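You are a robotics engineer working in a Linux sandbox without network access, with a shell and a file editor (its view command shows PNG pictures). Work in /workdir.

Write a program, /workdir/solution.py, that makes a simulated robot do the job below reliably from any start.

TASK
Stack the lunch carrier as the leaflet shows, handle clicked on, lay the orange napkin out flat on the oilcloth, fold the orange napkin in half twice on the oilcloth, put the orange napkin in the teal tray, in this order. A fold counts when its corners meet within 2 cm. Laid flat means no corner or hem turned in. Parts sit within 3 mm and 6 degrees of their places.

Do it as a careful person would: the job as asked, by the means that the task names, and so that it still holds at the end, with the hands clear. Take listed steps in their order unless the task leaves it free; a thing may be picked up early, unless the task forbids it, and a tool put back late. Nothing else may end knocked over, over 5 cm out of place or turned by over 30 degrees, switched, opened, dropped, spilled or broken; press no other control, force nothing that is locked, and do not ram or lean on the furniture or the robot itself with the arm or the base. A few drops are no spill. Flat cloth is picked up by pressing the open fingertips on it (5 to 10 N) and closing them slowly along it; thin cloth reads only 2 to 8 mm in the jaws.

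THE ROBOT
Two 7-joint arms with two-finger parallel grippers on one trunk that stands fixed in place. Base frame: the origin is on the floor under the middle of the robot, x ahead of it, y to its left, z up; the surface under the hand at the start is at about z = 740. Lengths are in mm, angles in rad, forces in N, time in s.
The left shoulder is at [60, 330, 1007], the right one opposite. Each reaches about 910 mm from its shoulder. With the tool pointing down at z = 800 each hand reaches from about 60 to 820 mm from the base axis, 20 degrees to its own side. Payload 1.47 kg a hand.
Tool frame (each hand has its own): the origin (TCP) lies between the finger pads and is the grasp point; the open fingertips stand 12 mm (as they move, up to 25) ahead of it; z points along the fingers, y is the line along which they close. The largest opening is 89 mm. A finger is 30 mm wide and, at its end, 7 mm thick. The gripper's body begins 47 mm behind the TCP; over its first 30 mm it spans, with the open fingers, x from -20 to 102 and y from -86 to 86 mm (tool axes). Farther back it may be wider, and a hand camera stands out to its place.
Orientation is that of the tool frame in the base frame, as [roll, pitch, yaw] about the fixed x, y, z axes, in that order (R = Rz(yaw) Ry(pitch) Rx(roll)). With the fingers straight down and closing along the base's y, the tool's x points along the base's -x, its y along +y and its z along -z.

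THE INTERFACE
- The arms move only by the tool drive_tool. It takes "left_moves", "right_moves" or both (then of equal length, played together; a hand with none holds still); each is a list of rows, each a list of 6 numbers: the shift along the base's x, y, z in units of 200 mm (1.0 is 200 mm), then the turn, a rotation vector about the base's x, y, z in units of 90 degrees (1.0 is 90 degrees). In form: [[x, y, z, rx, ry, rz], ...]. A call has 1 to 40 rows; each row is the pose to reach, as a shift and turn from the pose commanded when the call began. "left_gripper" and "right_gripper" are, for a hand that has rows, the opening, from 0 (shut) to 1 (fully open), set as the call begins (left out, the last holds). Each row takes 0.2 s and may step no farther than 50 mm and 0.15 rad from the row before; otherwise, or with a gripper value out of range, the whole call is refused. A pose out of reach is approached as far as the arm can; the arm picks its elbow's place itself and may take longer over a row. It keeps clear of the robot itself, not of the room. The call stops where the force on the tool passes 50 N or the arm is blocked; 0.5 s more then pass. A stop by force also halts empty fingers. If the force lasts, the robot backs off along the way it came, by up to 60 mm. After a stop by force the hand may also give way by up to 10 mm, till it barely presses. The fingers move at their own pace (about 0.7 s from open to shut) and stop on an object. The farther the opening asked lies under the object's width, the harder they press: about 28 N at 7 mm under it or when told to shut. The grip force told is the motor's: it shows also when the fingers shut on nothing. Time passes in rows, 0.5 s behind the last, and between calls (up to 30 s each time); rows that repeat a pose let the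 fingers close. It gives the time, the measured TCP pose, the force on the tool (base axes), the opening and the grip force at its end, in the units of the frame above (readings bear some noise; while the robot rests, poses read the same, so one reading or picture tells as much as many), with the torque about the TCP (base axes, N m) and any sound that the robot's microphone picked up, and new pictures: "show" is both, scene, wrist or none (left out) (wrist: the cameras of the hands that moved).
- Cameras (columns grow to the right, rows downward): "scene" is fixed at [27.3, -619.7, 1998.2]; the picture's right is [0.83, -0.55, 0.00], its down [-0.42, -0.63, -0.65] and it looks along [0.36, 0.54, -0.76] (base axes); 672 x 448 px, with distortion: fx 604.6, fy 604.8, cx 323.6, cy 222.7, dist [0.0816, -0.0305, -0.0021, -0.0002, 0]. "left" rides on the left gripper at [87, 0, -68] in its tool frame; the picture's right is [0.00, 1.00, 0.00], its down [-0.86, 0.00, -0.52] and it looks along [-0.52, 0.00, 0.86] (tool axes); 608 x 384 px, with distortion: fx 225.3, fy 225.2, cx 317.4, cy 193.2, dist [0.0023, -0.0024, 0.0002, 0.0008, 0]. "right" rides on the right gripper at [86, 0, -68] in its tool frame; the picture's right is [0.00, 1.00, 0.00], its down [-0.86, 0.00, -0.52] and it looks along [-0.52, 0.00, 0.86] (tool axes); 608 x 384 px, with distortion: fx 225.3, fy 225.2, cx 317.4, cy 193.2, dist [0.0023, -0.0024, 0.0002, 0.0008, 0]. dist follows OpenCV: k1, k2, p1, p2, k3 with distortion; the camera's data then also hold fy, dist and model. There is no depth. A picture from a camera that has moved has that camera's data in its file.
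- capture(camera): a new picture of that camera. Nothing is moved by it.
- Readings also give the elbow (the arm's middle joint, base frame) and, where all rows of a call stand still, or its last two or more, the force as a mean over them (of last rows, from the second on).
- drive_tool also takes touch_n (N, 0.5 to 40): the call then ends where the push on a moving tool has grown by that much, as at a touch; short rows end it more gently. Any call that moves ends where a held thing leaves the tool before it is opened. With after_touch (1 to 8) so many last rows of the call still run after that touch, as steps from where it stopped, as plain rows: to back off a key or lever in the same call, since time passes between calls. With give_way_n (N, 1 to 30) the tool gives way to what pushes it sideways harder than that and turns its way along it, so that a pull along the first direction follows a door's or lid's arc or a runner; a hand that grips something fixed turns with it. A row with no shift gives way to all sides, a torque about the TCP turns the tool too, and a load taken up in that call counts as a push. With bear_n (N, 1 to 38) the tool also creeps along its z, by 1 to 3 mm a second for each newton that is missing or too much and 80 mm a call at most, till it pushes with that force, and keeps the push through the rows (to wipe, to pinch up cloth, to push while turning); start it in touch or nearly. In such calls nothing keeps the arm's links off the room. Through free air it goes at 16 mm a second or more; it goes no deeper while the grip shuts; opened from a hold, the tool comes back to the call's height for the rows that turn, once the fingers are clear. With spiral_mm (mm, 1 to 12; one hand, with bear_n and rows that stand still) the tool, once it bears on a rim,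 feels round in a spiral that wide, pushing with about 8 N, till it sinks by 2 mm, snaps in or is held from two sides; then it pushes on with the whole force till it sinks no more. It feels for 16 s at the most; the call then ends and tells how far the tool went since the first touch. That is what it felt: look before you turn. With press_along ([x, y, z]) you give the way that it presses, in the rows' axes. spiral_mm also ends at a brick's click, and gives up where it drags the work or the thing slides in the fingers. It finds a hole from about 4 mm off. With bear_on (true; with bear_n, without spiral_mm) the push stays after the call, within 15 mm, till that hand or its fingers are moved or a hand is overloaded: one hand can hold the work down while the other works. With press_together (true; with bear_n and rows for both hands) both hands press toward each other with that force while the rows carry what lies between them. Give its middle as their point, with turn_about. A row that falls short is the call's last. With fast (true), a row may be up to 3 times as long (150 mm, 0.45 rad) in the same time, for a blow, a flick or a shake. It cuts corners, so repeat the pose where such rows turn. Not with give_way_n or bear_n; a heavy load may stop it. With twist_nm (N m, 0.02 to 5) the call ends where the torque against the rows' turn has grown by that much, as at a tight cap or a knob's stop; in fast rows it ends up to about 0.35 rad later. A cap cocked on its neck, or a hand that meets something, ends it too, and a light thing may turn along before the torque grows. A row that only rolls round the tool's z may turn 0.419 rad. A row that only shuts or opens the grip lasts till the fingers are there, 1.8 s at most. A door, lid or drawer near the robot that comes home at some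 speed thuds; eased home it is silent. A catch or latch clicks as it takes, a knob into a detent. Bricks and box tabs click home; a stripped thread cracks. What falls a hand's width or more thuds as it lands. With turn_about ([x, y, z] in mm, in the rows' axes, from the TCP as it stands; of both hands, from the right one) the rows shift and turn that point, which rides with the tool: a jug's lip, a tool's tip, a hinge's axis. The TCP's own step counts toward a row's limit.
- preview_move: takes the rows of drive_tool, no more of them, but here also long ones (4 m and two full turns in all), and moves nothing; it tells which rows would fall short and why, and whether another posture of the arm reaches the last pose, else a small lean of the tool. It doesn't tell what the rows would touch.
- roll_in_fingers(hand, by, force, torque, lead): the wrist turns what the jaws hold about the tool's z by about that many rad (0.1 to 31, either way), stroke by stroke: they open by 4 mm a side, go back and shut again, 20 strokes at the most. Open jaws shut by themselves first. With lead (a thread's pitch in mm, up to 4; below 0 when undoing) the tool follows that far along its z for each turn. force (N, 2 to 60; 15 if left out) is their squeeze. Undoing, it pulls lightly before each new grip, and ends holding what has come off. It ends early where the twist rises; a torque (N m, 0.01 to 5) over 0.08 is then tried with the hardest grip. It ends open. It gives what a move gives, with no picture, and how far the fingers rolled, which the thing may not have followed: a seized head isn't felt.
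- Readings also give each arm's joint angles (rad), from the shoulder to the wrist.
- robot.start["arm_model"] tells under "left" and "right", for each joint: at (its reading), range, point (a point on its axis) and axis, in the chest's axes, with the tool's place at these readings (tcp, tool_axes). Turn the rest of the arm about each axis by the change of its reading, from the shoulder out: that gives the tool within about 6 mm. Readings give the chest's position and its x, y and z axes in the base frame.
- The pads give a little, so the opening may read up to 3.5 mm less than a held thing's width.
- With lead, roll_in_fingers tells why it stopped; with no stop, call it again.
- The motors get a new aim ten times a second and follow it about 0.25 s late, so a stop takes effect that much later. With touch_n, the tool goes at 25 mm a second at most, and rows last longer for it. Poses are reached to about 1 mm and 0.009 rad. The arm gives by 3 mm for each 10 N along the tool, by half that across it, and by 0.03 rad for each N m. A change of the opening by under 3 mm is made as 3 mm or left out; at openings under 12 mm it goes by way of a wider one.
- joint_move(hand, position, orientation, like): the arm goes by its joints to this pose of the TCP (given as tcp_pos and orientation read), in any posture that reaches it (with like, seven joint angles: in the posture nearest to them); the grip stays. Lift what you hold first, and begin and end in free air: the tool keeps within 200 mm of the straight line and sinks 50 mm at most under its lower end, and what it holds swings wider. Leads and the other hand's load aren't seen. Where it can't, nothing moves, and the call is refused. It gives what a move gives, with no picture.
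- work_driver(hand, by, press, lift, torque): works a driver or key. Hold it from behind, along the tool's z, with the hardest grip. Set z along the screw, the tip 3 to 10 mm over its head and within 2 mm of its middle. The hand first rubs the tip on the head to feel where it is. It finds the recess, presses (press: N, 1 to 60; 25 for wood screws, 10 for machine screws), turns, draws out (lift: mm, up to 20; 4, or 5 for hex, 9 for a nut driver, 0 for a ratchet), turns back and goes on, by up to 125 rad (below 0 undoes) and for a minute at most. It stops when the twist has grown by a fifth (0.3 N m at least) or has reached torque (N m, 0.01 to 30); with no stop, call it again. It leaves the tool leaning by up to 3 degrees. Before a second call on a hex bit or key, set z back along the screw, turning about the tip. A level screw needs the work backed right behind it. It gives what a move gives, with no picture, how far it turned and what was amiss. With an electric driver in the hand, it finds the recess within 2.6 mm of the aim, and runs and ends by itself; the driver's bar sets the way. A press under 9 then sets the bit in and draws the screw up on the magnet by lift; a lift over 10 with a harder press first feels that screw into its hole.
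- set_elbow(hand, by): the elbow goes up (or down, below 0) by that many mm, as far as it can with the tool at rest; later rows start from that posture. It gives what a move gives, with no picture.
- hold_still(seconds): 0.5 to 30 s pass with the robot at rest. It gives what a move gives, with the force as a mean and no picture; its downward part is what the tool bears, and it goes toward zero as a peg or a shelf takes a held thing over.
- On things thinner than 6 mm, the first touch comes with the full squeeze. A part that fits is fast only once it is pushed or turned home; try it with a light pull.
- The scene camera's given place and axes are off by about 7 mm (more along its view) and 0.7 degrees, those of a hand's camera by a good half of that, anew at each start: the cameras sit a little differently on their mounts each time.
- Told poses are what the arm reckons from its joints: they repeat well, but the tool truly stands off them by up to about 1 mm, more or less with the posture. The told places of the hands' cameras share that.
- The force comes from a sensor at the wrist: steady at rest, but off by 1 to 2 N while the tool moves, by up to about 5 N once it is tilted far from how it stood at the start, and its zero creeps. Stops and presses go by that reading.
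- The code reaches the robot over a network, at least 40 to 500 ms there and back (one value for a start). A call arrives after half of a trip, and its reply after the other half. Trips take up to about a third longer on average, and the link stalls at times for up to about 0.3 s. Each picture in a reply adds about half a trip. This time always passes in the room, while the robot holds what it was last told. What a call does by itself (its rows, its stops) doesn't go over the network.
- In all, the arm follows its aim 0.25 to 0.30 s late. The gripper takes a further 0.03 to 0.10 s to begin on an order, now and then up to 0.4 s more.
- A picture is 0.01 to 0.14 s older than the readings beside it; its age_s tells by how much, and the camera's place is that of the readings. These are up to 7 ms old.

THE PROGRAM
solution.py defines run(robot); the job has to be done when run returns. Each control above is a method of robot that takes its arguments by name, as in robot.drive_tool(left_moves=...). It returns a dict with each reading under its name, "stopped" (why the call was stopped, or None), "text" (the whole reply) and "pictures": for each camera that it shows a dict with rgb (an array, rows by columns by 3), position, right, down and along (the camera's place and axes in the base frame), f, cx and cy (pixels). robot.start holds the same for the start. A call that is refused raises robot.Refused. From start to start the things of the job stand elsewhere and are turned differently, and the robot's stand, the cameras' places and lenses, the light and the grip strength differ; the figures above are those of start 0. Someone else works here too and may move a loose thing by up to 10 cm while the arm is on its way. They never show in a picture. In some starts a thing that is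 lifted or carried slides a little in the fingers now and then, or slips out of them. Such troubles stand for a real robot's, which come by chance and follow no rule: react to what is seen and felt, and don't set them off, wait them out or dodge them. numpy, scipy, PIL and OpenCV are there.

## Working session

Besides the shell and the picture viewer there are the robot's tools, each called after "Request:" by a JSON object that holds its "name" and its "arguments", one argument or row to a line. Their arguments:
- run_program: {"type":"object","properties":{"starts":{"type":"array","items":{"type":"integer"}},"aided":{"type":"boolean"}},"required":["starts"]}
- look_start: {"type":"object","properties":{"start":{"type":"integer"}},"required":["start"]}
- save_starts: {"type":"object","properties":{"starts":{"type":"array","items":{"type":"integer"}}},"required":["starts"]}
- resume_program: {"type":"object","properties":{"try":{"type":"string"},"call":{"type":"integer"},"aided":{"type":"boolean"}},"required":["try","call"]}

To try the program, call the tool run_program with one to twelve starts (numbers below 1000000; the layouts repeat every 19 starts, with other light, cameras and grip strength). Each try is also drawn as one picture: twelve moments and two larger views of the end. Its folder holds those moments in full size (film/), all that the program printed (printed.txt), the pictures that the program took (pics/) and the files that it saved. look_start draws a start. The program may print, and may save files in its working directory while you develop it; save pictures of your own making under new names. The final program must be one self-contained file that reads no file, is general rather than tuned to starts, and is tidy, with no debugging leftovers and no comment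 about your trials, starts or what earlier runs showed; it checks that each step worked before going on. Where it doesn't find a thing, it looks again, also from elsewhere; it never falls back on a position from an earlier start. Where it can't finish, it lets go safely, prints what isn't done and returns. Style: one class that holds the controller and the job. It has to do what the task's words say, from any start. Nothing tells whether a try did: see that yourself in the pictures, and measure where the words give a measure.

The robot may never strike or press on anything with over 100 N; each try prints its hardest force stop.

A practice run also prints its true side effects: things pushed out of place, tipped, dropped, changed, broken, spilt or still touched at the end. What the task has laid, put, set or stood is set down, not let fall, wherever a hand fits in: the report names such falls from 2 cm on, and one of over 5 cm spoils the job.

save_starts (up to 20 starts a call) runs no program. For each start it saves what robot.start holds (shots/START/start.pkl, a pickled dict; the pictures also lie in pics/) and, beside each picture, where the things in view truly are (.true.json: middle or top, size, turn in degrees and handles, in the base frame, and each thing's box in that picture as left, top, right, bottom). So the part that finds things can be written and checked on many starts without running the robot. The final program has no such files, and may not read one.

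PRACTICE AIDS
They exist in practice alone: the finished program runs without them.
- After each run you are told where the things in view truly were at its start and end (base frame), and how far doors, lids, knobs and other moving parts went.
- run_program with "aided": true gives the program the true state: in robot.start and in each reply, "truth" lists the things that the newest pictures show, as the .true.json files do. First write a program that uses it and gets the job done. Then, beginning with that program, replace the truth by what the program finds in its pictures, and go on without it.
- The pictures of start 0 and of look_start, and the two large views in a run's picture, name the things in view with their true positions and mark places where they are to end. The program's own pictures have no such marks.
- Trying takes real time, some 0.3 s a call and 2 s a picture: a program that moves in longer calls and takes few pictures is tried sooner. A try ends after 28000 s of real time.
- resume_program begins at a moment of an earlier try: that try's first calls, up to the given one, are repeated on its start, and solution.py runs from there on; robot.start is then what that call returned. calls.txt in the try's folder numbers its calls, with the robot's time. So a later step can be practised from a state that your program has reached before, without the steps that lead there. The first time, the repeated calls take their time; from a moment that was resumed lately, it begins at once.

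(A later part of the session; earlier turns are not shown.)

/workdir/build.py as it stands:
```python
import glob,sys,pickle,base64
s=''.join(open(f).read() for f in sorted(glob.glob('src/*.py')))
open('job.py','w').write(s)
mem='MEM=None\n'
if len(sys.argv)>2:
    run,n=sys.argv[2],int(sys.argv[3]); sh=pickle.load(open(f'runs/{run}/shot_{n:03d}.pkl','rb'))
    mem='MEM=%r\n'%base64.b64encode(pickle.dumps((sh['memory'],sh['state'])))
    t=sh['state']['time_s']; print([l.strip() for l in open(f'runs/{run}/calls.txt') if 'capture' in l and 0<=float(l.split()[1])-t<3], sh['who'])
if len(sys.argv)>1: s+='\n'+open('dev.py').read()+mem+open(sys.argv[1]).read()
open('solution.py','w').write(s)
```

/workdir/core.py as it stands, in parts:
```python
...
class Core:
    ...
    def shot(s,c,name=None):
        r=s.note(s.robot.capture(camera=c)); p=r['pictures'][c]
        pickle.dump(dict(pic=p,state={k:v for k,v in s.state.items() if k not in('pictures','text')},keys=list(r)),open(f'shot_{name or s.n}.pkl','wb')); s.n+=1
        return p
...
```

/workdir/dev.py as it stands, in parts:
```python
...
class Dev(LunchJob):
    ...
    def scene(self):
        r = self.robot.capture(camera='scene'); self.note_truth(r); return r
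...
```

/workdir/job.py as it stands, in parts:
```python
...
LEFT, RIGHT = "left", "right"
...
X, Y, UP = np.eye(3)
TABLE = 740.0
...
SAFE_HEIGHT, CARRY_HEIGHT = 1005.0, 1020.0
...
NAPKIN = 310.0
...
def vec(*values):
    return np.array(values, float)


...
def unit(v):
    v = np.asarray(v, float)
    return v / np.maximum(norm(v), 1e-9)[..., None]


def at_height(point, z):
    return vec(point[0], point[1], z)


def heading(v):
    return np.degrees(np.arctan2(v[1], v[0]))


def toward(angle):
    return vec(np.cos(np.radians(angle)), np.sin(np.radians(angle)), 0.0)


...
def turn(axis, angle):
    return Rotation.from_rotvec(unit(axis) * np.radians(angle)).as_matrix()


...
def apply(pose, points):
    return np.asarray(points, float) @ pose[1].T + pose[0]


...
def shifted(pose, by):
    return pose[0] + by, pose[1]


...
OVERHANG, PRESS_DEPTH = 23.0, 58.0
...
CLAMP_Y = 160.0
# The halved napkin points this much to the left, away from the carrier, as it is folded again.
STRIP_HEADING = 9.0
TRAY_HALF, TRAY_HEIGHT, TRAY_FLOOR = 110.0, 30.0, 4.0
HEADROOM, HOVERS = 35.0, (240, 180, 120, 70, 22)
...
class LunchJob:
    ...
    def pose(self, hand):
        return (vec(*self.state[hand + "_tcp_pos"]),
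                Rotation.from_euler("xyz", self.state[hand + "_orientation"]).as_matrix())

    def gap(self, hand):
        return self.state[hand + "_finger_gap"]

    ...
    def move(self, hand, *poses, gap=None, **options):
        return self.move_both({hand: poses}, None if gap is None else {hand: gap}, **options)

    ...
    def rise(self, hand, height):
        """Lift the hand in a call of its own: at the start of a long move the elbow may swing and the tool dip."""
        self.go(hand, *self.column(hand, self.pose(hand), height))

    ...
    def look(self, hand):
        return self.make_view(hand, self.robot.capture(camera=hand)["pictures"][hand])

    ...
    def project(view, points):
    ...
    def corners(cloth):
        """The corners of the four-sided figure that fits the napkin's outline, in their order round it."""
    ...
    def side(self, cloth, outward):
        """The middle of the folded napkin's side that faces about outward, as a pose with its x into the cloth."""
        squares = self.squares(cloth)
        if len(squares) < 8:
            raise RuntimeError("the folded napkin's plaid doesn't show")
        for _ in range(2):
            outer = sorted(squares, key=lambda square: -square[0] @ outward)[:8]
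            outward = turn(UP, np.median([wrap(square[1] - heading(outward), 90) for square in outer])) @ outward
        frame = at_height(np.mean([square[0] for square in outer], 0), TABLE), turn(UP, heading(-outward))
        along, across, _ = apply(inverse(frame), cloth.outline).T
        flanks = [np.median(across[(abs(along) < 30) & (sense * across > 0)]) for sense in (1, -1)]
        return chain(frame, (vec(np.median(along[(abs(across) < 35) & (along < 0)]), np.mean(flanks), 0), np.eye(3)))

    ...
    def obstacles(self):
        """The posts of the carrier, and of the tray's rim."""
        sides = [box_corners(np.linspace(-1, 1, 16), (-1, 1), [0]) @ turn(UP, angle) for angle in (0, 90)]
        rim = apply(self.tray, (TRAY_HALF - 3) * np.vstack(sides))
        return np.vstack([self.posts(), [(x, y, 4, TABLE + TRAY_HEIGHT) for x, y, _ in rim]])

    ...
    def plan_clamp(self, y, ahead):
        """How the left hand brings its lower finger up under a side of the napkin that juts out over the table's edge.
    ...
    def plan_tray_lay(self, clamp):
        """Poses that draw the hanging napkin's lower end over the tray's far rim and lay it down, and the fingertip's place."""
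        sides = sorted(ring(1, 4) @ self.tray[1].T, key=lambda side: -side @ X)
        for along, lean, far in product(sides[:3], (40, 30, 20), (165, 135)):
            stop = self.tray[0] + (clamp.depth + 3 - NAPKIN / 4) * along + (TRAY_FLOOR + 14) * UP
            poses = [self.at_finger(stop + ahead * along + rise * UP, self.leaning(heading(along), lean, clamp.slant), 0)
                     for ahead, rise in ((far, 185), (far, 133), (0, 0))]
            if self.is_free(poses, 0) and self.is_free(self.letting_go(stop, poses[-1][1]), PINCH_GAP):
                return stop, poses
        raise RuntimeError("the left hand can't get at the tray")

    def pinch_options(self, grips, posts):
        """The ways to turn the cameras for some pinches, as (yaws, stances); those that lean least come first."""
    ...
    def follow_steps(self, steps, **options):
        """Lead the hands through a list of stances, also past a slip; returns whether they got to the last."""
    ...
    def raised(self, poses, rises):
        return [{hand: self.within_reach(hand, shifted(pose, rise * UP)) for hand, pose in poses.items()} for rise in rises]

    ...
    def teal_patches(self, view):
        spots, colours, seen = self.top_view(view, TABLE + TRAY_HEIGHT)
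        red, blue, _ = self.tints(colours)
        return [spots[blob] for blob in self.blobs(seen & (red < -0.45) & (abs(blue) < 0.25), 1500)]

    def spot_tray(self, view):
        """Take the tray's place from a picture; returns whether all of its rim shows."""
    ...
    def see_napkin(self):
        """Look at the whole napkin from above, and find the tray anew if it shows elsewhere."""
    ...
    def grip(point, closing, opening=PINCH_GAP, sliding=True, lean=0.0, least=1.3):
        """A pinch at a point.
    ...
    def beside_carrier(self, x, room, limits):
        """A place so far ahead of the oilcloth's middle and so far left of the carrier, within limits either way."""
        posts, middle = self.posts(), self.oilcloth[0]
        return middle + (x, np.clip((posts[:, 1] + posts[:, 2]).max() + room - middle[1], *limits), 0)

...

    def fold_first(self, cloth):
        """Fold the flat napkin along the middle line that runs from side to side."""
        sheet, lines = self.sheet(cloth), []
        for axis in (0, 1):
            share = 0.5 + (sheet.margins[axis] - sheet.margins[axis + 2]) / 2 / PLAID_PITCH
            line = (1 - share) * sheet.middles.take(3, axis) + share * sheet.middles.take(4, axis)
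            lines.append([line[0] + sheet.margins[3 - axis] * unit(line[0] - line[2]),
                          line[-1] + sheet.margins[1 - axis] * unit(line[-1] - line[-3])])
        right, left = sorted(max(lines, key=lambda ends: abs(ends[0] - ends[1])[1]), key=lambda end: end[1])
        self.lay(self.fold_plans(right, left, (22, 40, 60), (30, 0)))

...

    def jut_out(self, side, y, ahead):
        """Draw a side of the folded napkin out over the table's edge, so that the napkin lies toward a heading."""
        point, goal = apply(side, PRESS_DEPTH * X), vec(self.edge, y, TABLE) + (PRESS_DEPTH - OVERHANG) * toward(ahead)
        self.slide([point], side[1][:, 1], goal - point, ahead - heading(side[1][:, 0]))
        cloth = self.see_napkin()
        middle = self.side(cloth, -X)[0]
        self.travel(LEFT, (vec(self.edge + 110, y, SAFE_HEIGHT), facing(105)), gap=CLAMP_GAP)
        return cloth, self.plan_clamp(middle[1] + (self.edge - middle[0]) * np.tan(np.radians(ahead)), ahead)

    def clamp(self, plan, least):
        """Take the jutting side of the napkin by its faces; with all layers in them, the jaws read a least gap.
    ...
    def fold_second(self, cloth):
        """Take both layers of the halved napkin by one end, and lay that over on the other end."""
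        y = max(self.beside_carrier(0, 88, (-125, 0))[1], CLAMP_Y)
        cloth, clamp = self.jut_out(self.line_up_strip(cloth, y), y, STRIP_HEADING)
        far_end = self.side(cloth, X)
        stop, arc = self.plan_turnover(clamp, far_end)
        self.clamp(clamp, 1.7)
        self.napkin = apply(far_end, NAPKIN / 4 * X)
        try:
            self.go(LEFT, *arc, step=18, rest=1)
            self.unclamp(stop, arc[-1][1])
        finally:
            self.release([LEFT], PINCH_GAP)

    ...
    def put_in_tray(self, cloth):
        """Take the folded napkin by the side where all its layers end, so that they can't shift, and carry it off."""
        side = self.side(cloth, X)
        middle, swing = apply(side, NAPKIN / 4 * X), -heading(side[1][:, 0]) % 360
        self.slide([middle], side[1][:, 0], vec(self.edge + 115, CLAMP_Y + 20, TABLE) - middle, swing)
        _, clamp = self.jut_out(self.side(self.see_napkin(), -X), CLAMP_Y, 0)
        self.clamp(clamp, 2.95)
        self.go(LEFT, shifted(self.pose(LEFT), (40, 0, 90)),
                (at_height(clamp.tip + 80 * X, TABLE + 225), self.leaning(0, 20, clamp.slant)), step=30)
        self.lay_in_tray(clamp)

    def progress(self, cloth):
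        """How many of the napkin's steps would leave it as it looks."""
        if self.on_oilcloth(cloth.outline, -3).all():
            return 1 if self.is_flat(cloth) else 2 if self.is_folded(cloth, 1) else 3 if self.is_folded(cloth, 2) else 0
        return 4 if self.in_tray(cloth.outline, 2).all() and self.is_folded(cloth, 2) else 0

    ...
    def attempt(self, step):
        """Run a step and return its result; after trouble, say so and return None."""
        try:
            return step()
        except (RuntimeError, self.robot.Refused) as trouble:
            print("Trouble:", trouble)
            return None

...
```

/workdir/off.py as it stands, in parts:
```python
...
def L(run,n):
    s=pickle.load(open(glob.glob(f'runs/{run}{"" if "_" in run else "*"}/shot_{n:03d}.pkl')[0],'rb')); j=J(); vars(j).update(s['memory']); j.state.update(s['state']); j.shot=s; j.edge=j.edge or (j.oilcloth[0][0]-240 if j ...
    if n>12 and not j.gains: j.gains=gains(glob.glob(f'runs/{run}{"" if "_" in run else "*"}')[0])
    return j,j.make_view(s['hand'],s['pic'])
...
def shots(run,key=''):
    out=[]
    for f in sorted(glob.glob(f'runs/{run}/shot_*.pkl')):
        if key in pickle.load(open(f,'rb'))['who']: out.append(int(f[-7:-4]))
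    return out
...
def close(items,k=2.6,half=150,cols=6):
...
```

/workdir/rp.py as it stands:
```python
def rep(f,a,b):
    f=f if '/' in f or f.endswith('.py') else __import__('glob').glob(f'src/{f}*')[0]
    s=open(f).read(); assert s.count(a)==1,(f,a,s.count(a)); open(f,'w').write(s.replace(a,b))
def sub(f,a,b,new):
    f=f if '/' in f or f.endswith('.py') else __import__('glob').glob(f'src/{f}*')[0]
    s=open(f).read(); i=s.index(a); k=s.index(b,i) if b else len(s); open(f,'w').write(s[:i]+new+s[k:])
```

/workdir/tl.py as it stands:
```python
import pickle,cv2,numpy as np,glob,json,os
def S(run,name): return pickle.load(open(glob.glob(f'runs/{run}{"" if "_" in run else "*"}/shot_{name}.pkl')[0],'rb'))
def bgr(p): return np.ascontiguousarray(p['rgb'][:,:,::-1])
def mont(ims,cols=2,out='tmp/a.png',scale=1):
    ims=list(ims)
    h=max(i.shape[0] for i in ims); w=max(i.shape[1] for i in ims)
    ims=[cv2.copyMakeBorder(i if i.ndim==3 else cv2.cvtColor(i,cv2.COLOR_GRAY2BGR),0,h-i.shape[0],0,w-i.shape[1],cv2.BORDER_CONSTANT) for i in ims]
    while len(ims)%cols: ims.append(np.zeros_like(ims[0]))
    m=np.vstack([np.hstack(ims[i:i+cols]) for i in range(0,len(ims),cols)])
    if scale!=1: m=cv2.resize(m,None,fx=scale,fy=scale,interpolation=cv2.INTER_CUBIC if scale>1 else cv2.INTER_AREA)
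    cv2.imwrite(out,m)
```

```bash
cd /workdir && python - <<'E'
from rp import *
rep('60',"flanks = [np.median(across[(abs(along) < 30) & (sense * across > 0)]) for sense in (1, -1)]","flanks = [np.median(across[(abs(along) < 30) & (sense * across > 50)]) for sense in (1, -1)]")
rep('80','''    def jut_out(self, side, y, ahead):
        """Draw a side of the folded napkin out over the table's edge, so that the napkin lies toward a heading."""
        point, goal = apply(side, PRESS_DEPTH * X), vec(self.edge, y, TABLE) + (PRESS_DEPTH - OVERHANG) * toward(ahead)
''','''    def jut_out(self, side, y, ahead, aside=0.0):
        """Draw a side of the folded napkin out over the table's edge, so that the napkin lies toward a heading.

        Returns the napkin and a plan to clamp it so far to the right of that side's middle.
        """
        point, goal = apply(side, PRESS_DEPTH * X), vec(self.edge, y + aside, TABLE) + (PRESS_DEPTH - OVERHANG) * toward(ahead)
''')
rep('80',"self.plan_clamp(middle[1] + (self.edge - middle[0]) * np.tan(np.radians(ahead)), ahead)","self.plan_clamp(middle[1] - aside + (self.edge - middle[0]) * np.tan(np.radians(ahead)), ahead)")
rep('80',"self.side(self.see_napkin(), -X), CLAMP_Y, 0)","self.side(self.see_napkin(), -X), CLAMP_Y, 0, OFF_MIDDLE)")
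rep('80',"vec(self.edge + 115, CLAMP_Y + 20, TABLE)","vec(self.edge + 115, CLAMP_Y + OFF_MIDDLE + 10, TABLE)")
rep('70',"stop = self.tray[0] + (clamp.depth + 3 - NAPKIN / 4) * along + (TRAY_FLOOR + 14) * UP","stop = self.tray[0] + turn(UP, heading(along)) @ (clamp.depth + 3 - NAPKIN / 4, -OFF_MIDDLE, TRAY_FLOOR + 14)")
rep('00',"# The halved napkin points","# For the tray the napkin is held this much nearer to its four loose corners, so that they don't curl under.\nOFF_MIDDLE = 18.0\n# The halved napkin points")
rep('80','''    def fold_first(self, cloth):
        """Fold the flat napkin along the middle line that runs from side to side."""
        sheet, lines = self.sheet(cloth), []
''','''    def pat(self, corners):
        """Stroke some of the napkin's corners down from the inside, as cloth keeps its creases; then look again."""
        posts = self.obstacles()
        for corner in corners:
            out = unit(at_height(corner - self.napkin, 0))
            for _, poses in self.pinch_options({LEFT: self.grip(corner - 14 * out, out, 0)}, posts)[:1]:
                inside = self.raised({LEFT: shifted(poses[LEFT], -36 * out)}, (*HOVERS, 5))
                if self.follow_steps(inside + self.raised(poses, [5]), gaps={LEFT: 0}, step=40):
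                    self.move(LEFT, shifted(poses[LEFT], -8 * UP), touch_n=3, step=10)
                self.rise(LEFT, SAFE_HEIGHT)
        return self.see_napkin()

    def fold_first(self, cloth):
        """Fold the flat napkin along the middle line that runs from side to side."""
        cloth = self.pat(self.corners(cloth))
        if self.progress(cloth) != 1:
            raise RuntimeError("the napkin no longer lies flat")
        sheet, lines = self.sheet(cloth), []
''')
rep('80','''        y = max(self.beside_carrier(0, 88, (-125, 0))[1], CLAMP_Y)
''','''        cloth = self.pat(sorted(self.corners(cloth), key=lambda corner: corner[0])[:2])
        y = max(self.beside_carrier(0, 88, (-125, 0))[1], CLAMP_Y)
''')
E
cat > x_t1.py <<'E'
def run(robot):
    global OFF_MIDDLE
    OFF_MIDDLE=OFF
    j=Dev(robot); j.loud=True
    def cs(O):
        j.scene(); t=j.T['orange napkin']; c=np.array(t['own_corners']); return str((c-O).round().astype(int).tolist()).replace(', ',','),j.gap(LEFT)
    go=j.go
    def go2(h,*p,**o):
        if o==dict(step=15,rest=1):
            a=j.pose(LEFT); print('hang',*cs(a[0])); j.look(LEFT)
            for s in (0.35,0.6,0.8):
                go(h,(a[0]+s*(p[0][0]-a[0]),p[0][1]),step=15); print(s,*cs(j.pose(LEFT)[0])); j.look(LEFT)
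        go(h,*p,**o)
    j.go=go2
    c=j.see_napkin()
    j.attempt(lambda:j.put_in_tray(c)); print('TRAY',*cs(j.tray[0]))
    print(j.progress(j.see_napkin()))
OFF=18
E
python build.py x_t1.py 080_start73 55
```

```text
['396 628.6 s capture'] see_napkin/look_down/look_at
```

Request:
{"name": "resume_program", "arguments": {
  "try": "080_start73",
  "call": 396,
  "aided": true
}}

```text
start 73: the program ran to its end; ended at 725 s after 68 calls; force stops 0; side effects: none; picture: runs/083_start73/film.png
truly, at the start (base frame, mm): lunch carrier middle [555.0, -4.0, 835.0], turned 92.0 degrees; red lunch pot middle [381.0, -71.0, 767.0], turned -93.0 degrees; yellow lunch pot middle [702.0, -80.0, 767.0], turned -90.0 degrees; carrier lid middle [482.0, -228.0, 754.0], turned -93.0 degrees; lunch spoon middle [655.0, -247.0, 746.0], turned 93.0 degrees; carrier handle middle [681.0, -189.0, 755.0], turned -4.0 degrees; orange napkin middle [445.0, 478.0, 768.0], its own corners [[483.0, 483.0, 740.0], [475.0, 366.0, 741.0], [501.0, 477.0, 758.0], [398.0, 584.0, 754.0]], 18% lying open; oilcloth top [540.0, 220.0, 740.0], turned -90.0 degrees; lunch tray top [690.0, 540.0, 744.0], turned -90.0 degrees; teal tray middle [690.0, 540.0, 755.0], turned -90.0 degrees
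truly, at the end (base frame, mm): lunch carrier middle [555.0, -3.0, 835.0], turned 92.0 degrees; red lunch pot middle [537.0, -2.0, 815.0], turned -88.0 degrees; yellow lunch pot middle [537.0, -2.0, 863.0], turned -88.0 degrees; carrier lid middle [537.0, -1.0, 898.0], turned 18.0 degrees; lunch spoon middle [617.0, 0.0, 819.0], turned 92.0 degrees; carrier handle middle [538.0, -4.0, 932.0], turned 92.0 degrees; orange napkin middle [678.0, 535.0, 749.0], its own corners [[601.0, 460.0, 753.0], [601.0, 456.0, 745.0], [605.0, 478.0, 747.0], [613.0, 480.0, 745.0]], 27% lying open; oilcloth top [540.0, 220.0, 740.0], turned -90.0 degrees; lunch tray top [690.0, 540.0, 744.0], turned -90.0 degrees; blue stave middle [568.0, -445.0, 814.0], turned -90.0 degrees; white stave middle [568.0, -523.0, 814.0], turned -90.0 degrees; tension hoop middle [444.0, -434.0, 748.0], turned -60.0 degrees; red stave middle [568.0, -367.0, 814.0], turned -90.0 degrees; red stave middle [614.0, -523.0, 814.0], turned -90.0 degrees; blue stave middle [614.0, -367.0, 814.0], turned -90.0 degrees; red stave middle [660.0, -445.0, 814.0], turned -90.0 degrees
hang [[-14,-58,-14],[-13,-64,-24],[1,-46,-26],[6,-47,-30]] 4.7
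0.35 [[-16,-57,-14],[-15,-63,-22],[1,-45,-26],[5,-47,-29]] 4.7
0.6 [[-15,-57,-14],[-15,-63,-23],[1,-46,-27],[6,-47,-30]] 4.7
0.8 [[-15,-57,-15],[-14,-63,-23],[1,-46,-27],[6,-47,-29]] 4.7
TRAY [[-88,-80,13],[-88,-84,5],[-84,-62,7],[-76,-60,5]] 43.9
0
```

```bash
cd /workdir && python -c "
from off import *
ims=[]
r='083_start73'; ns=shots(r); print(ns)
for n in ns[-7:]:
    j,v=L(r,n); t={t['name']:t for t in j.shot['truth']}.get('orange napkin'); im=bgr(j.shot['pic'])
    for p in t['own_corners']: cv2.circle(im,tuple(np.round(j.project(v,np.array(p))).astype(int)),2,(0,255,0),-1)
    ims.append(im[:, 100:520])
fs=sorted(glob.glob(f'runs/{r}/pics/*scene.png'))
for f in fs[-5:-2]: ims.append(cv2.resize(cv2.imread(f)[80:208,160:300],None,fx=3,fy=3,interpolation=cv2.INTER_CUBIC))
mont(ims,5)
"; ./lg 083_start73 680 720 | cut -c1-150 | head -30
```

```text
[0, 1, 2, 3, 4, 5, 6, 7, 8]
[680] travel/go2 l 15 [409.8 159.9 1003.4] F [0.3 -0.5 0.4] gap 64.0
[683] clamp/go2 l 10 [289.4 157.9 878.9] F [0.3 -2. 0.1] gap 64.0
[684] put_in_tray/clamp l 18 [286.2 157.4 864.3] F [0.5 -2.1 0. ] gap 64.0
[684] text: left hand out of reach, approached as far as the arm can: row 2 (row 2: the arm would meet the robot's body; short by 8.0 mm and 0.0 rad)
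[686] put_in_tray/clamp l 4 [299.6 159.6 780. ] F [-0.2 -2.1 0.1] gap 64.5
[689] put_in_tray/clamp l 14 [299.5 159.5 780.2] F [0.3 -2.4 -0.2] gap 64.5
[690] put_in_tray/clamp l 2 [290.7 159.9 773.7] F [0.1 -2.6 -0.1] gap 44.5
[691] put_in_tray/clamp l 2 [284.5 160.3 767.3] F [0.6 -2.6 -0.4] gap 26.5
[692] put_in_tray/clamp l 2 [279.9 159.5 761.7] F [0.7 -2.2 0.1] gap 12.5
[693] put_in_tray/clamp l 2 [278.1 159.3 757.8] F [1.2 -1.5 4.2] gap 6.0
[696] put_in_tray/go2 l 9 [376.8 159.6 964.9] F [0.1 -0.7 -0.2] gap 4.7
[699] lay_in_tray/go2 l 15 [562. 540.7 1004.7] F [0. -0.8 -0.1] gap 4.7
[699] LOOK 003 left <lambda>/put_in_tray/lay_in_tray
[703] lay_in_tray/go2 l 13 [787.3 522.2 911.5] F [0.5 -1.3 0. ] gap 4.7
[703] LOOK 004 left put_in_tray/lay_in_tray/go2
[705] lay_in_tray/go2 l 5 [729.7 522.4 864.4] F [0.1 -0.9 0. ] gap 4.7
[705] LOOK 005 left put_in_tray/lay_in_tray/go2
[706] lay_in_tray/go2 l 4 [687.8 521.9 831.8] F [0.8 -1.2 0.2] gap 4.7
[706] LOOK 006 left put_in_tray/lay_in_tray/go2
[708] lay_in_tray/go2 l 3 [655.1 522.1 805.1] F [0.7 -1.1 0.4] gap 4.7
[708] LOOK 007 left put_in_tray/lay_in_tray/go2
[709] lay_in_tray/go2 l 4 [622.9 522.5 779.6] F [0.9 -0.9 2.2] gap 4.7
[710] unclamp/go2 l 2 [628.3 522.3 782.8] F [0.4 -1.2 0.3] gap 14.0
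[711] unclamp/go2 l 2 [633.7 522.1 786. ] F [0.1 -1. -0.1] gap 26.8
[712] unclamp/go2 l 2 [639.8 522.1 787.5] F [0.1 -0.9 -0.1] gap 40.0
[715] unclamp/go2 l 9 [603.4 522. 848.6] F [0.9 -1.7 -0.2] gap 40.0
[716] release/follow_steps l 2 [603.5 522. 847.5] F [0.2 -1.5 -0.2] gap 43.9
[718] release/follow_steps l 5 [603.4 522.5 1004.6] F [0.3 -1.5 0.1] gap 43.9
```

View /workdir/tmp/a.png

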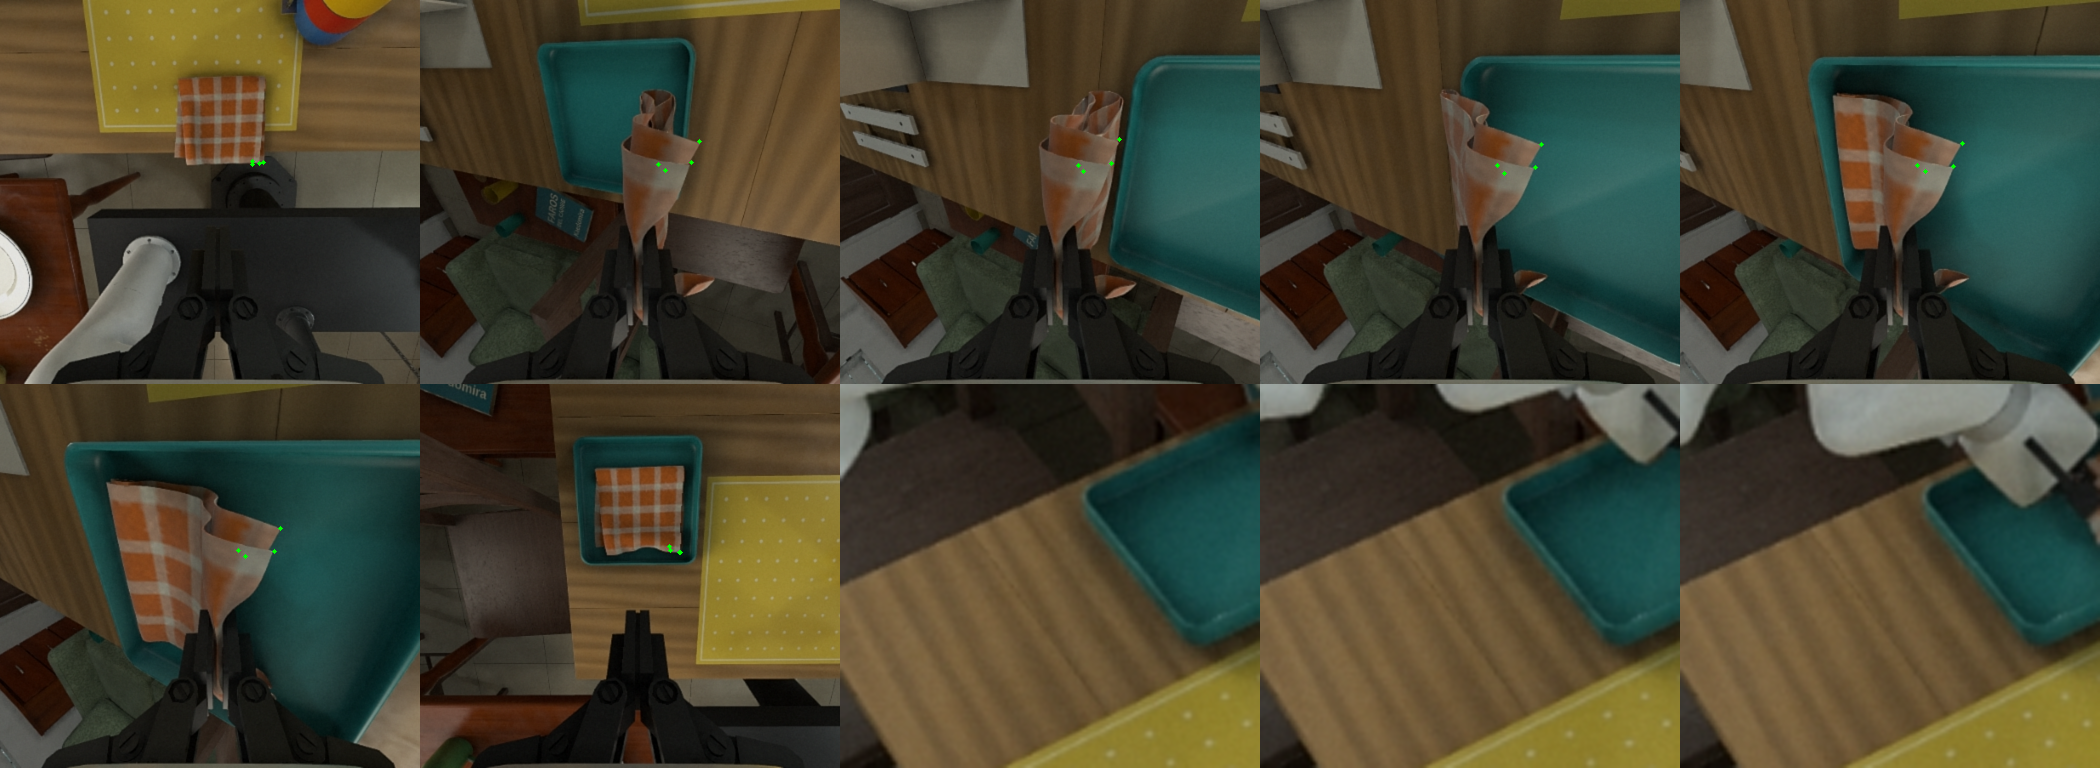

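```bash
cd /workdir && python -c "
from off import *
r='083_start73'
for n in range(3):
    j,v=L(r,n); t={t['name']:t for t in j.shot['truth']}.get('orange napkin'); print(n,np.array(t['own_corners']).round().astype(int).tolist())
close([(r,0),(r,1),(r,2),('080_start73',56),('080_start73',57)],k=3,half=120)
"; ./lg 083_start73 628 680 | cut -c1-150 | grep -v LOOK | head -40
```

```text
0 [[579, 289, 744], [574, 300, 741], [584, 279, 742], [578, 279, 741]]
1 [[338, 109, 743], [340, 97, 741], [333, 120, 742], [339, 119, 741]]
2 [[278, 99, 741], [281, 89, 737], [276, 111, 733], [281, 111, 733]]
[630] travel/go2 l 3 [418.8 199. 1098. ] F [0.4 -0.8 0. ] gap 0.0
[635] touch_down/follow_steps l 22 [516.6 199.6 777.2] F [0.2 -0.4 0.1] gap 76.4
[637] slide/touch_down l 3 [517.2 200. 759.6] F [-0.1 -0.4 1.2] gap 76.4 {'touch_n': 3} STOP the force on the tool changed by as much as was asked; th
[638] rub/press l 2 [517.2 199.5 759.2] F [-0.5 1.1 4.1] gap 76.4 {'bear_n': 4, 'press_along': [0, 0, -1]}
[639] rub/press l 2 [517.2 199.5 759.2] F [-0.4 1.1 4.2] gap 76.4 {'bear_n': 4, 'press_along': [0, 0, -1]}
[644] slide/go2 l 21 [434.7 189.3 759.4] F [1. -0.2 3. ] gap 76.7 {'bear_n': 4, 'press_along': [0, 0, -1]}
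[646] slide/go2 l 6 [414.7 187.5 759.6] F [0.9 -1. 4.2] gap 75.9 {'bear_n': 4, 'press_along': [0, 0, -1]}
[648] release/follow_steps l 2 [414.7 187.7 758.8] F [0.4 -0.4 2.8] gap 80.1
[651] release/follow_steps l 10 [413.7 187.5 1003.3] F [0.6 -0.5 -0.4] gap 79.6
[652] rise/go2 l 1 [413.5 187.5 1003.7] F [0.2 -0.7 0.1] gap 79.6
[656] travel/go2 l 17 [324.3 181.3 1098.7] F [0.6 -0.6 0.2] gap 0.0
[660] rearrange left [2.6 1.1 -2.6 2.4 0.6 1.5 -0.1] [0.1 -0.9 0.3 2.4 0.1 1.3 0.4] None err 1
[664] touch_down/follow_steps l 13 [396. 186. 777.5] F [0. -0.4 0.4] gap 75.9
[665] slide/touch_down l 3 [395.8 186.4 759.7] F [0.5 -0.4 1.6] gap 75.9 {'touch_n': 3} STOP the force on the tool changed by as much as was asked; th
[666] rub/press l 2 [396. 186.4 759.2] F [-0.3 -0.3 4.8] gap 76.4 {'bear_n': 4, 'press_along': [0, 0, -1]}
[667] rub/press l 2 [396. 186.3 759.4] F [-0.2 -0.2 3.8] gap 76.4 {'bear_n': 4, 'press_along': [0, 0, -1]}
[671] slide/go2 l 14 [335.5 177.5 759.4] F [1.6 -0.2 3.1] gap 76.4 {'bear_n': 4, 'press_along': [0, 0, -1]}
[672] release/follow_steps l 2 [335.7 177.2 758.4] F [-0.3 -0.3 1.5] gap 80.3
[674] release/follow_steps l 10 [334.6 177.3 1004. ] F [0.2 -0.8 0.1] gap 80.3
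[676] travel/go2 l 5 [265.8 179.1 1098.6] F [0.4 -1.3 0.3] gap 0.0
[680] travel/go2 l 15 [409.8 159.9 1003.4] F [0.3 -0.5 0.4] gap 64.0
```

View /workdir/tmp/a.png

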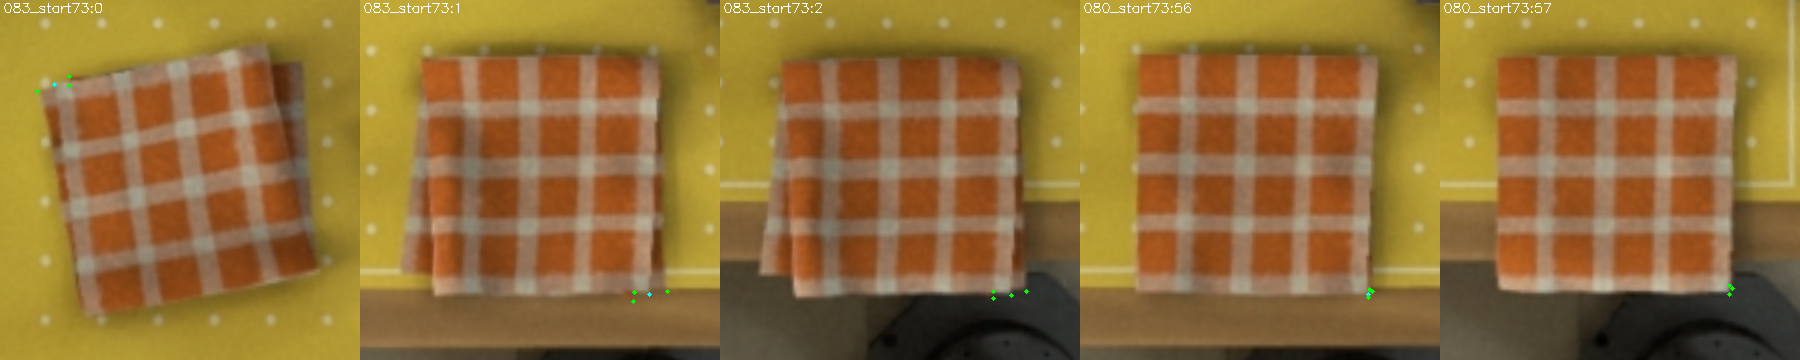

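```bash
cd /workdir && python -c "
from off import *
ims=[]
for r in sorted(glob.glob('runs/080*'))+['runs/083_start73']:
    r=r[5:]
    for n in shots(r,'put_in_tray/lay_in_tray')[:1]:
        j,v=L(r,n); P=j.teal_patches(v); t=j.tray[0]
        print(r,n,t,[(len(p),np.round(cv2.minAreaRect(p[:,:2].astype(np.float32))[1])) for p in P], j.spot_tray(v), j.tray[0], v.tool[0])
        if r[-2:] in ('74','77','82'): ims.append(bgr(j.shot['pic']))
mont(ims,3)
"; sed -n 60,223p src/20_camera.py | grep -n "def top_view" -A14
```

```text
080_start71 57 [692. 639. 740.] [(9209, array([216., 218.]))] True [689. 638. 740.] [ 562.2  640.  1003. ]
080_start73 58 [692. 540. 740.] [(8745, array([212., 218.]))] True [689. 542. 740.] [ 561.8  540.6 1002.6]
080_start74 53 [690. 590. 740.] [(8438, array([198., 218.]))] False [690. 590. 740.] [ 559.3  590.4 1002.7]
080_start75 65 [690. 640. 740.] [(8195, array([208., 216.]))] True [688. 644. 740.] [ 559.7  640.9 1003.8]
080_start77 72 [689. 641. 740.] [(8446, array([206., 216.]))] False [689. 641. 740.] [ 558.3  641.8 1003.4]
080_start78 63 [691. 639. 740.] [(8912, array([206., 219.]))] True [688.39 645.67 740.  ] [ 560.4  638.6 1003.1]
080_start79 56 [690. 641. 740.] [(9431, array([209., 218.]))] True [690.69 646.45 740.  ] [ 559.5  641.8 1003.3]
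080_start80 70 [690. 642. 740.] [(8673, array([208., 218.]))] True [687. 646. 740.] [ 559.6  642.3 1003.7]
080_start81 73 [692. 639. 740.] [(5673, array([214., 218.]))] True [689. 639. 740.] [ 560.8  639.  1002.4]
080_start82 54 [690. 590. 740.] [(8553, array([221., 201.]))] False [690. 590. 740.] [ 559.5  591.  1002.8]
083_start73 3 [692. 540. 740.] [(8513, array([218., 216.]))] True [689. 540. 740.] [ 562.   540.7 1004.7]
42:    def top_view(self, view, z):
43-        """A level over the table as a grid of spots 2 mm apart, their colours and which of them are in view."""
44-        spots = grid(np.arange(280, 900, 2), np.arange(-460, 800, 2), z)
45-        return (spots, *self.colours(view, spots))
46-
47-    @staticmethod
48-    def blobs(mask, least):
49-        """The connected patches of a mask with at least so many cells, the largest first."""
50-        labels = ndimage.label(ndimage.binary_opening(mask))[0]
51-        sizes = np.bincount(labels.ravel())
52-        return [labels == k for k in np.argsort(-sizes) if k and sizes[k] >= least]
53-
54-    # ---------------------------------------------------------------- the oilcloth, and the cameras' mounts
55-
56-    def yellow(self, colours):
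```

View /workdir/tmp/a.png

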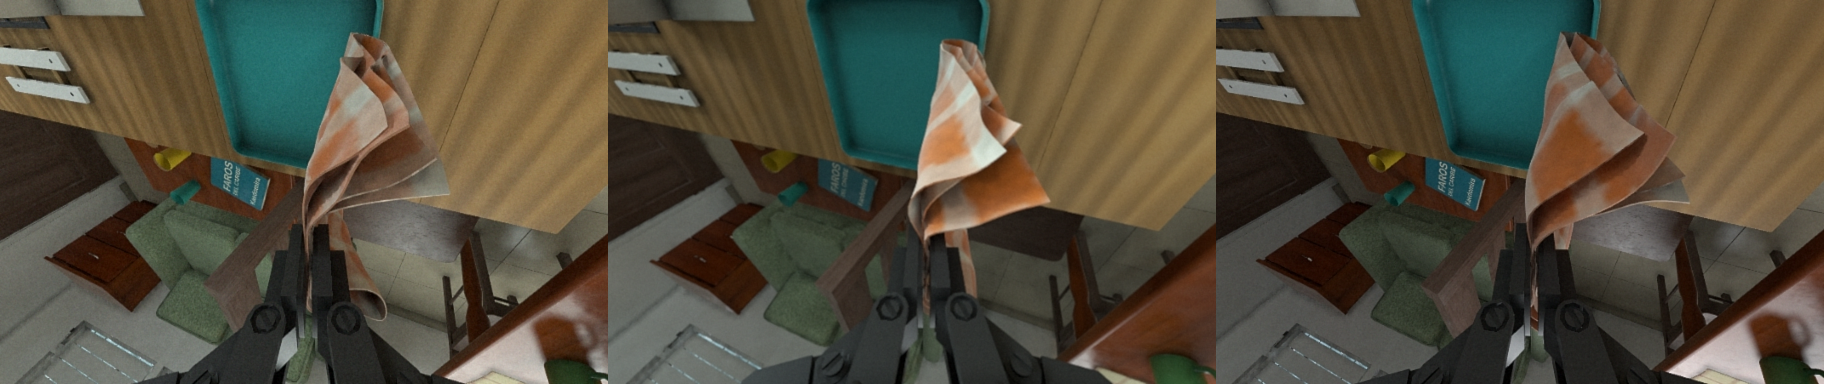

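```bash
cd /workdir && cat src/40_parts.py src/30_edges.py
```

```text
    # ---------------------------------------------------------------- finding the parts

    def tiers(self):
        return min(len(self.stack), 3)

    def carrier_edges(self):
        """The edges that show the carrier's turn, those of its round top, and the height of its body."""
        level = TIER * (self.tiers() - 1)
        marks = bar_edges(HANDLE_FOOT) if HANDLE in self.stack else rod_edges(level + 45.6 if level else 20)
        if LID not in self.stack:
            top = [rim_edges(level)]
        else:
            top = [disc_edges(level + TIER)] + [knob_edges(level + TIER)] * (HANDLE not in self.stack)
        return marks, np.vstack(top), level + POT_HEIGHT - 2

    def shape_of(self, name):
        if name != CARRIER:
            return SHAPES[name]
        marks, top, height = self.carrier_edges()
        return shape(marks, top, SOCKET.edges, body_height=height)

    def past_load(self, view):
        """The view without the part of it that the hand's load hides."""
        held = self.held[view.hand]
        if not held:
            return view
        free = np.ones_like(view.free)
        for corners in BULK[held.name]:
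            pixels = self.project(view, apply(chain(view.tool, held.pose), corners))
            cv2.fillConvexPoly(free, cv2.convexHull(pixels.astype(np.int32)), 0)
        return SimpleNamespace(**{**vars(view), "free": view.free * cv2.erode(free, np.ones((9, 9)))})

    @staticmethod
    def ring_mean(feature, inner, outer):
        """Mean of a top view's feature over a ring round each spot."""
        radius = norm(grid(np.arange(-70, 71, 2), np.arange(-70, 71, 2), 0))
        ring = (radius >= inner) & (radius <= outer)
        return cv2.filter2D(feature.astype(np.float32), -1, ring / ring.sum(), borderType=cv2.BORDER_CONSTANT)

    @staticmethod
    def peaks(spots, score, least):
        cells = (score > least) & (score == ndimage.maximum_filter(score, 25))
        return spots[cells][np.argsort(-score[cells])][:6]

    def spot_rim(self, view, name, foot):
        """An open pot standing at a height, found by its dark rim and told from the others by what is in it."""
        spots, colours, seen = self.top_view(view, foot + 52)
        light = np.log(colours[..., 0] + 8)
        groove = np.clip((ndimage.grey_closing(light, 7) - light) / 0.3, 0, 1) * seen
        score = (self.ring_mean(groove, 52, 55) - self.ring_mean(groove, 60, 64) / 2) / np.maximum(
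            self.ring_mean(seen, 52, 55), 0.6)
        for centre in self.peaks(spots, score, 0.35):
            food = seen & (norm(spots - centre) < 25)
            if food.sum() < 40:
                continue
            red, blue, _ = self.tints(np.median(colours[food], 0))
            if name == (YELLOW if red < 0.16 else RED if red + blue > 0.2 else CARRIER):
                pose = self.fit_shape([view], (at_height(centre, foot), np.eye(3)), RIM)
                if self.support([view], pose, RIM) > 0.6:
                    return pose
        return None

    def spot_lid(self, view, foot=TABLE):
        spots, colours, seen = self.top_view(view, foot + 8)
        red, blue, light = self.tints(colours)
        pale = (abs(red) < 0.14) & (blue > -0.32) & (light > 4.3) & seen
        share = [self.ring_mean(pale, *ring) / np.maximum(self.ring_mean(seen, *ring), 0.5)
                 for ring in ((34, 52), (60, 68))]
        for centre in self.peaks(spots, share[0] - share[1] / 2, 0.6):
            outline = DISC if HANDLE in self.stack else SHAPES[LID]
            pose = self.fit_shape([view], (at_height(centre, foot), np.eye(3)), outline, spans=(8, 5, 3, 2))
            knob, visible = self.colours(view, apply(pose, 28 * UP))
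            dark = visible and knob[1] < 0.65 * np.median(colours[seen & (norm(spots - centre) < 45), 1])
            knobbed = HANDLE in self.stack or dark and self.support([view], pose, KNOB, 2.5) > 0.6
            if knobbed and self.support([view], pose, outline) > 0.6:
                return pose
        return None

    def spot_pot(self, view, name):
        pose = self.spot_rim(view, name, TABLE)
        return pose and self.best_turn([view], pose, EARS, np.arange(0, 180, 1.5))

    def spot_carrier(self, view):
        level = TIER * (self.tiers() - 1)
        if LID in self.stack:
            top = self.spot_lid(view, TABLE + level + TIER)
        else:
            top = self.spot_rim(view, self.stack[-1], TABLE + level)
        if not top:
            return None
        known = self.parts.get(CARRIER, top)[1]
        whole = self.shape_of(CARRIER)
        pose = self.best_turn([view], (at_height(top[0], TABLE), known), whole, np.arange(-90, 90, 1.5))
        pose = self.fit_shape([view], pose, whole, spans=(3, 2))
        if self.edge_hits(view, pose, shape(self.carrier_edges()[0], body_height=whole.body_height), 1).weight.sum() < 30:
            return None
        sides = [pose, (pose[0], pose[1] @ turn(UP, 180))]
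        marks = [self.socket_mark(view, side, whole.body_height) for side in sides]
        if CARRIER in self.parts or max(marks) > 0.25:
            return sides[int(marks[1] > marks[0] + 0.25)]
        return None

    def strips(self, view, z, matches, length):
        """Middle and heading of each narrow patch of about this length whose tints match."""
        spots, colours, seen = self.top_view(view, z)
        red, blue, _ = self.tints(colours)
        wood = seen & (red > 0.08) & (red < 0.36) & (blue > -0.62) & (blue < -0.28)
        if not wood.any():
            return
        for blob in self.blobs(matches(red - np.median(red[wood]), blue - np.median(blue[wood])) & seen, length):
            points = spots[blob] - spots[blob].mean(0)
            along, across = np.linalg.svd(points, full_matrices=False)[2][:2]
            ends = np.percentile(points @ along, (0, 100))
            if 0.9 < np.ptp(ends) / length < 1.25 and np.ptp(points @ across) < 40:
                yield spots[blob].mean(0) + along * ends.mean(), heading(along)

    def spot_handle(self, view):
        """The handle, standing on its caps or lying on either side."""
        def reddish(red, blue):
            return (red > 0.06) & (red < 0.42) & (red + blue > 0.12)

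        for middle, yaw in self.strips(view, TABLE + 18, reddish, 154):
            options = []
            for roll, height in ((0, 22), (90, 9), (-90, 9)):
                rotation = turn(UP, yaw) @ turn(X, roll)
                pose = at_height(middle, TABLE + height) - 22 * rotation[:, 2], rotation
                pose = self.fit_shape([view], pose, BAR, self.lying(pose), (8, 5, 3, 2))
                caps, seen = self.colours(view, apply(pose, box_corners((-71, -65, 65, 71), [0], (4, 7, 10))) + 5 * UP)
                red, blue, _ = self.tints(caps[seen])
                shine = np.sum(red - blue < 0.37) / max(seen.sum(), 6) if roll else 0.6
                if self.support([view], pose, BAR, 1.5) > 0.55:
                    options.append((shine, roll, pose))
            if options:
                return max(options)[2]
        return None

    def spot_spoon(self, view):
        for middle, yaw in self.strips(view, TABLE + 6, lambda red, blue: (red < -0.4) & (blue < 0.1), 86):
            for along in (toward(yaw), -toward(yaw)):
                pose = at_height(middle - 43 * along, TABLE + 6), axes(along, np.cross(UP, along))
                bowl, seen = self.colours(view, apply(pose, box_corners((-9, 9), [0], (116, 128, 140))))
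                red, blue, _ = self.tints(bowl)
                if np.mean((abs(red) < 0.15) & (blue > -0.3) & seen) > 0.6:
                    return self.fit_shape([view], pose, SHAPES[SPOON], self.lying(pose))
        return None

    @staticmethod
    def lying(pose):
        """How far a part that rests on the table in this pose may be off, along and about its own axes."""
        upright = abs(pose[1][2]) > 0.7
        return np.r_[np.where(upright, 0.3, 20), np.where(upright, 10, 0.02)]

    def socket_mark(self, view, pose, body_height):
        """How clearly the socket's dark mouth shows where a pose of the carrier has it."""
        hits = self.edge_hits(view, pose, shape(SOCKET.edges, body_height=body_height), 1.5)
        return np.quantile(hits.weight, 0.3)

    def spot(self, name, view):
        """Look for a part anywhere in a picture and note its pose; returns whether it was found."""
        finders = {CARRIER: self.spot_carrier, LID: self.spot_lid, HANDLE: self.spot_handle, SPOON: self.spot_spoon}
        pose = finders[name](view) if name in finders else self.spot_pot(view, name)
        if pose:
            self.parts[name] = self.fit_shape([view], pose, self.shape_of(name), self.lying(pose), (3, 2, 1.5))
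        return bool(pose)

    def track(self, name, view, least=0.58):
        """Refine a part's pose from a picture; returns whether it is still about where it was."""
        view, outline = self.past_load(view), self.shape_of(name)
        pose = self.fit_shape([view], self.parts[name], outline, np.minimum(self.lying(self.parts[name]), 2))
        there = self.support([view], pose, outline) > least
        if there:
            self.parts[name] = pose
        return there

    def notice(self, name, view):
        """Note a part's new place if a picture happens to show that it has been moved."""
        known = self.parts[name]
        if self.spot(name, view) and norm(self.parts[name][0] - known[0]) < 5:
            self.parts[name] = known

    def glance(self, name, hand, places):
        """Look for a part at each (x, y, yaw of the camera) till it is found; returns whether it was."""
        self.clear_for(hand)
        return any(self.spot(name, self.look_at(hand, vec(x, y, TABLE), 1040, facing(yaw, 20), gap=0))
                   for x, y, yaw in places)

    def around(self, name):
        """Places to look at so that a part shows beside the fingers, from several sides."""
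        return [(*(self.parts[name][0] + 60 * toward(yaw))[:2], yaw) for yaw in (180, 120, 240)]

    def search(self, name, hand=RIGHT):
        """Look for a part where it was last seen, then all over the table."""
        if not self.glance(name, hand, (self.around(name) if name in self.parts else []) + SEARCH_VIEWS):
            raise RuntimeError(f"the {name} wasn't found")

    # ---------------------------------------------------------------- fitting shapes to pictures

    def trace(self, view, pose, shape):
        """Where the camera sees a shape's edges: their points in its frame, pixels, outward normals and visibility."""
        points, tangents, width, height, end = shape.edges[:, :15].reshape(-1, 5, 3).transpose(1, 0, 2)
        eye = apply(inverse(pose), view.pose[0])
        across = np.cross(unit(points - eye), tangents)
        outward = unit(across) * np.where((across * end).sum(1) < 0, -1, 1)[:, None]
        points = points + outward * shape.edges[:, 15:16] + sum(
            half * np.sign((half * outward).sum(1))[:, None] for half in (width, height))
        pixels, ahead, outside = (self.project(view, apply(pose, points + step)) for step in (0, tangents, outward))
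        normals = unit(ahead - pixels)[:, ::-1] * [-1, 1]
        normals *= np.sign((normals * (outside - pixels)).sum(1))[:, None]
        sight = points[:, None] + unit(eye - points)[:, None] * np.arange(4, 200, 6)[:, None]
        hidden = ((norm(sight[..., :2]) < POT_RADIUS + 1) & (sight[..., 2] < shape.body_height)).any(1)
        side_on = ~end.any(1) | (abs((across * end).sum(1)) > 0.6)
        return points, pixels, normals, side_on & ~hidden & (self.pick(view.free, pixels) > 0.99)

    def edge_hits(self, view, pose, shape, span):
        """For each edge sample, the best matching pixel within span of it and how well it matches."""
        points, pixels, normals, seen = self.trace(view, pose, shape)
        offsets = np.arange(-span - 1, span + 1.1, 0.5)
        lines = pixels[:, None] + normals[:, None] * offsets[:, None]
        profiles = sum(self.pick(view.image, lines + normals[:, None, ::-1] * [-k, k]) for k in (-1, 0, 1)) / 3
        slopes = (profiles[:, 2:] - profiles[:, :-2]) / (profiles.mean((1, 2)) + 20)[:, None, None]
        red, blue = (tint[:, 2:] - tint[:, :-2] for tint in self.tints(profiles)[:2])
        strength = np.choose(shape.edges[:, 16:].astype(int),
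                             [norm(slopes) / 1.7, slopes[..., 0], -1.5 * red - 0.7 * blue, red])
        before, peak, after = strength[:, :-2], strength[:, 1:-1], strength[:, 2:]
        merit = np.maximum(peak, 0) * (peak >= before) * (peak >= after)
        best = np.arange(len(merit)), np.argmax(merit * np.exp(-0.7 * (offsets[2:-2] / span) ** 2), 1)
        bend = np.minimum(before + after - 2 * peak, -1e-6)[best]
        offset = offsets[2:-2][best[1]] + 0.25 * np.clip((before - after)[best] / bend, -1, 1)
        return SimpleNamespace(points=points, pixels=pixels + normals * offset[:, None], normals=normals, seen=seen,
                               weight=np.clip((merit[best] - 0.02) / 0.05, 0, 1) * seen)

    def support(self, views, pose, shape, span=1.0):
        """The share of a shape's visible edges that the pictures bear out."""
        hits = [self.edge_hits(view, pose, shape, span) for view in views]
        return sum(hit.weight.sum() for hit in hits) / max(sum(hit.seen.sum() for hit in hits), len(shape.edges) / 4)

    def fit_shape(self, views, pose, shape, freedom=ON_TABLE, spans=(5, 3, 2, 1.5)):
        """Refine a shape's pose; freedom is how far it may be off along and about its own axes."""
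        start, x = pose, np.zeros(6)
        scale = np.r_[freedom[:3], np.radians(freedom[3:])]
        for span in spans:
            hits = [self.edge_hits(view, nudged(start, x * scale), shape, span) for view in views]

            def misfit(trial):
                moved = nudged(start, trial * scale)
                return np.concatenate([((self.project(view, apply(moved, hit.points)) - hit.pixels) * hit.normals).sum(1)
                                       for view, hit in zip(views, hits)])

            for tolerance in (span, span / 2, span / 4):
                errors = misfit(x)
                slopes = np.column_stack([misfit(x + step) - errors for step in 1e-3 * np.eye(6)]) / 1e-3
                weights = np.concatenate([hit.weight for hit in hits]) / (1 + (errors / tolerance) ** 2)
                x = x - np.linalg.solve(slopes.T * weights @ slopes + 2 * np.eye(6), slopes.T * weights @ errors + 2 * x)
        return nudged(start, x * scale)

    def best_turn(self, views, pose, shape, angles):
        """The turn of a shape about its own z axis that the pictures bear out best."""
        poses = [(pose[0], pose[1] @ turn(UP, angle)) for angle in angles]
        scores = [self.support(views, candidate, shape, 1.5) for candidate in poses]
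        return poses[np.argmax(ndimage.uniform_filter1d(scores, 3, mode="nearest"))]
```

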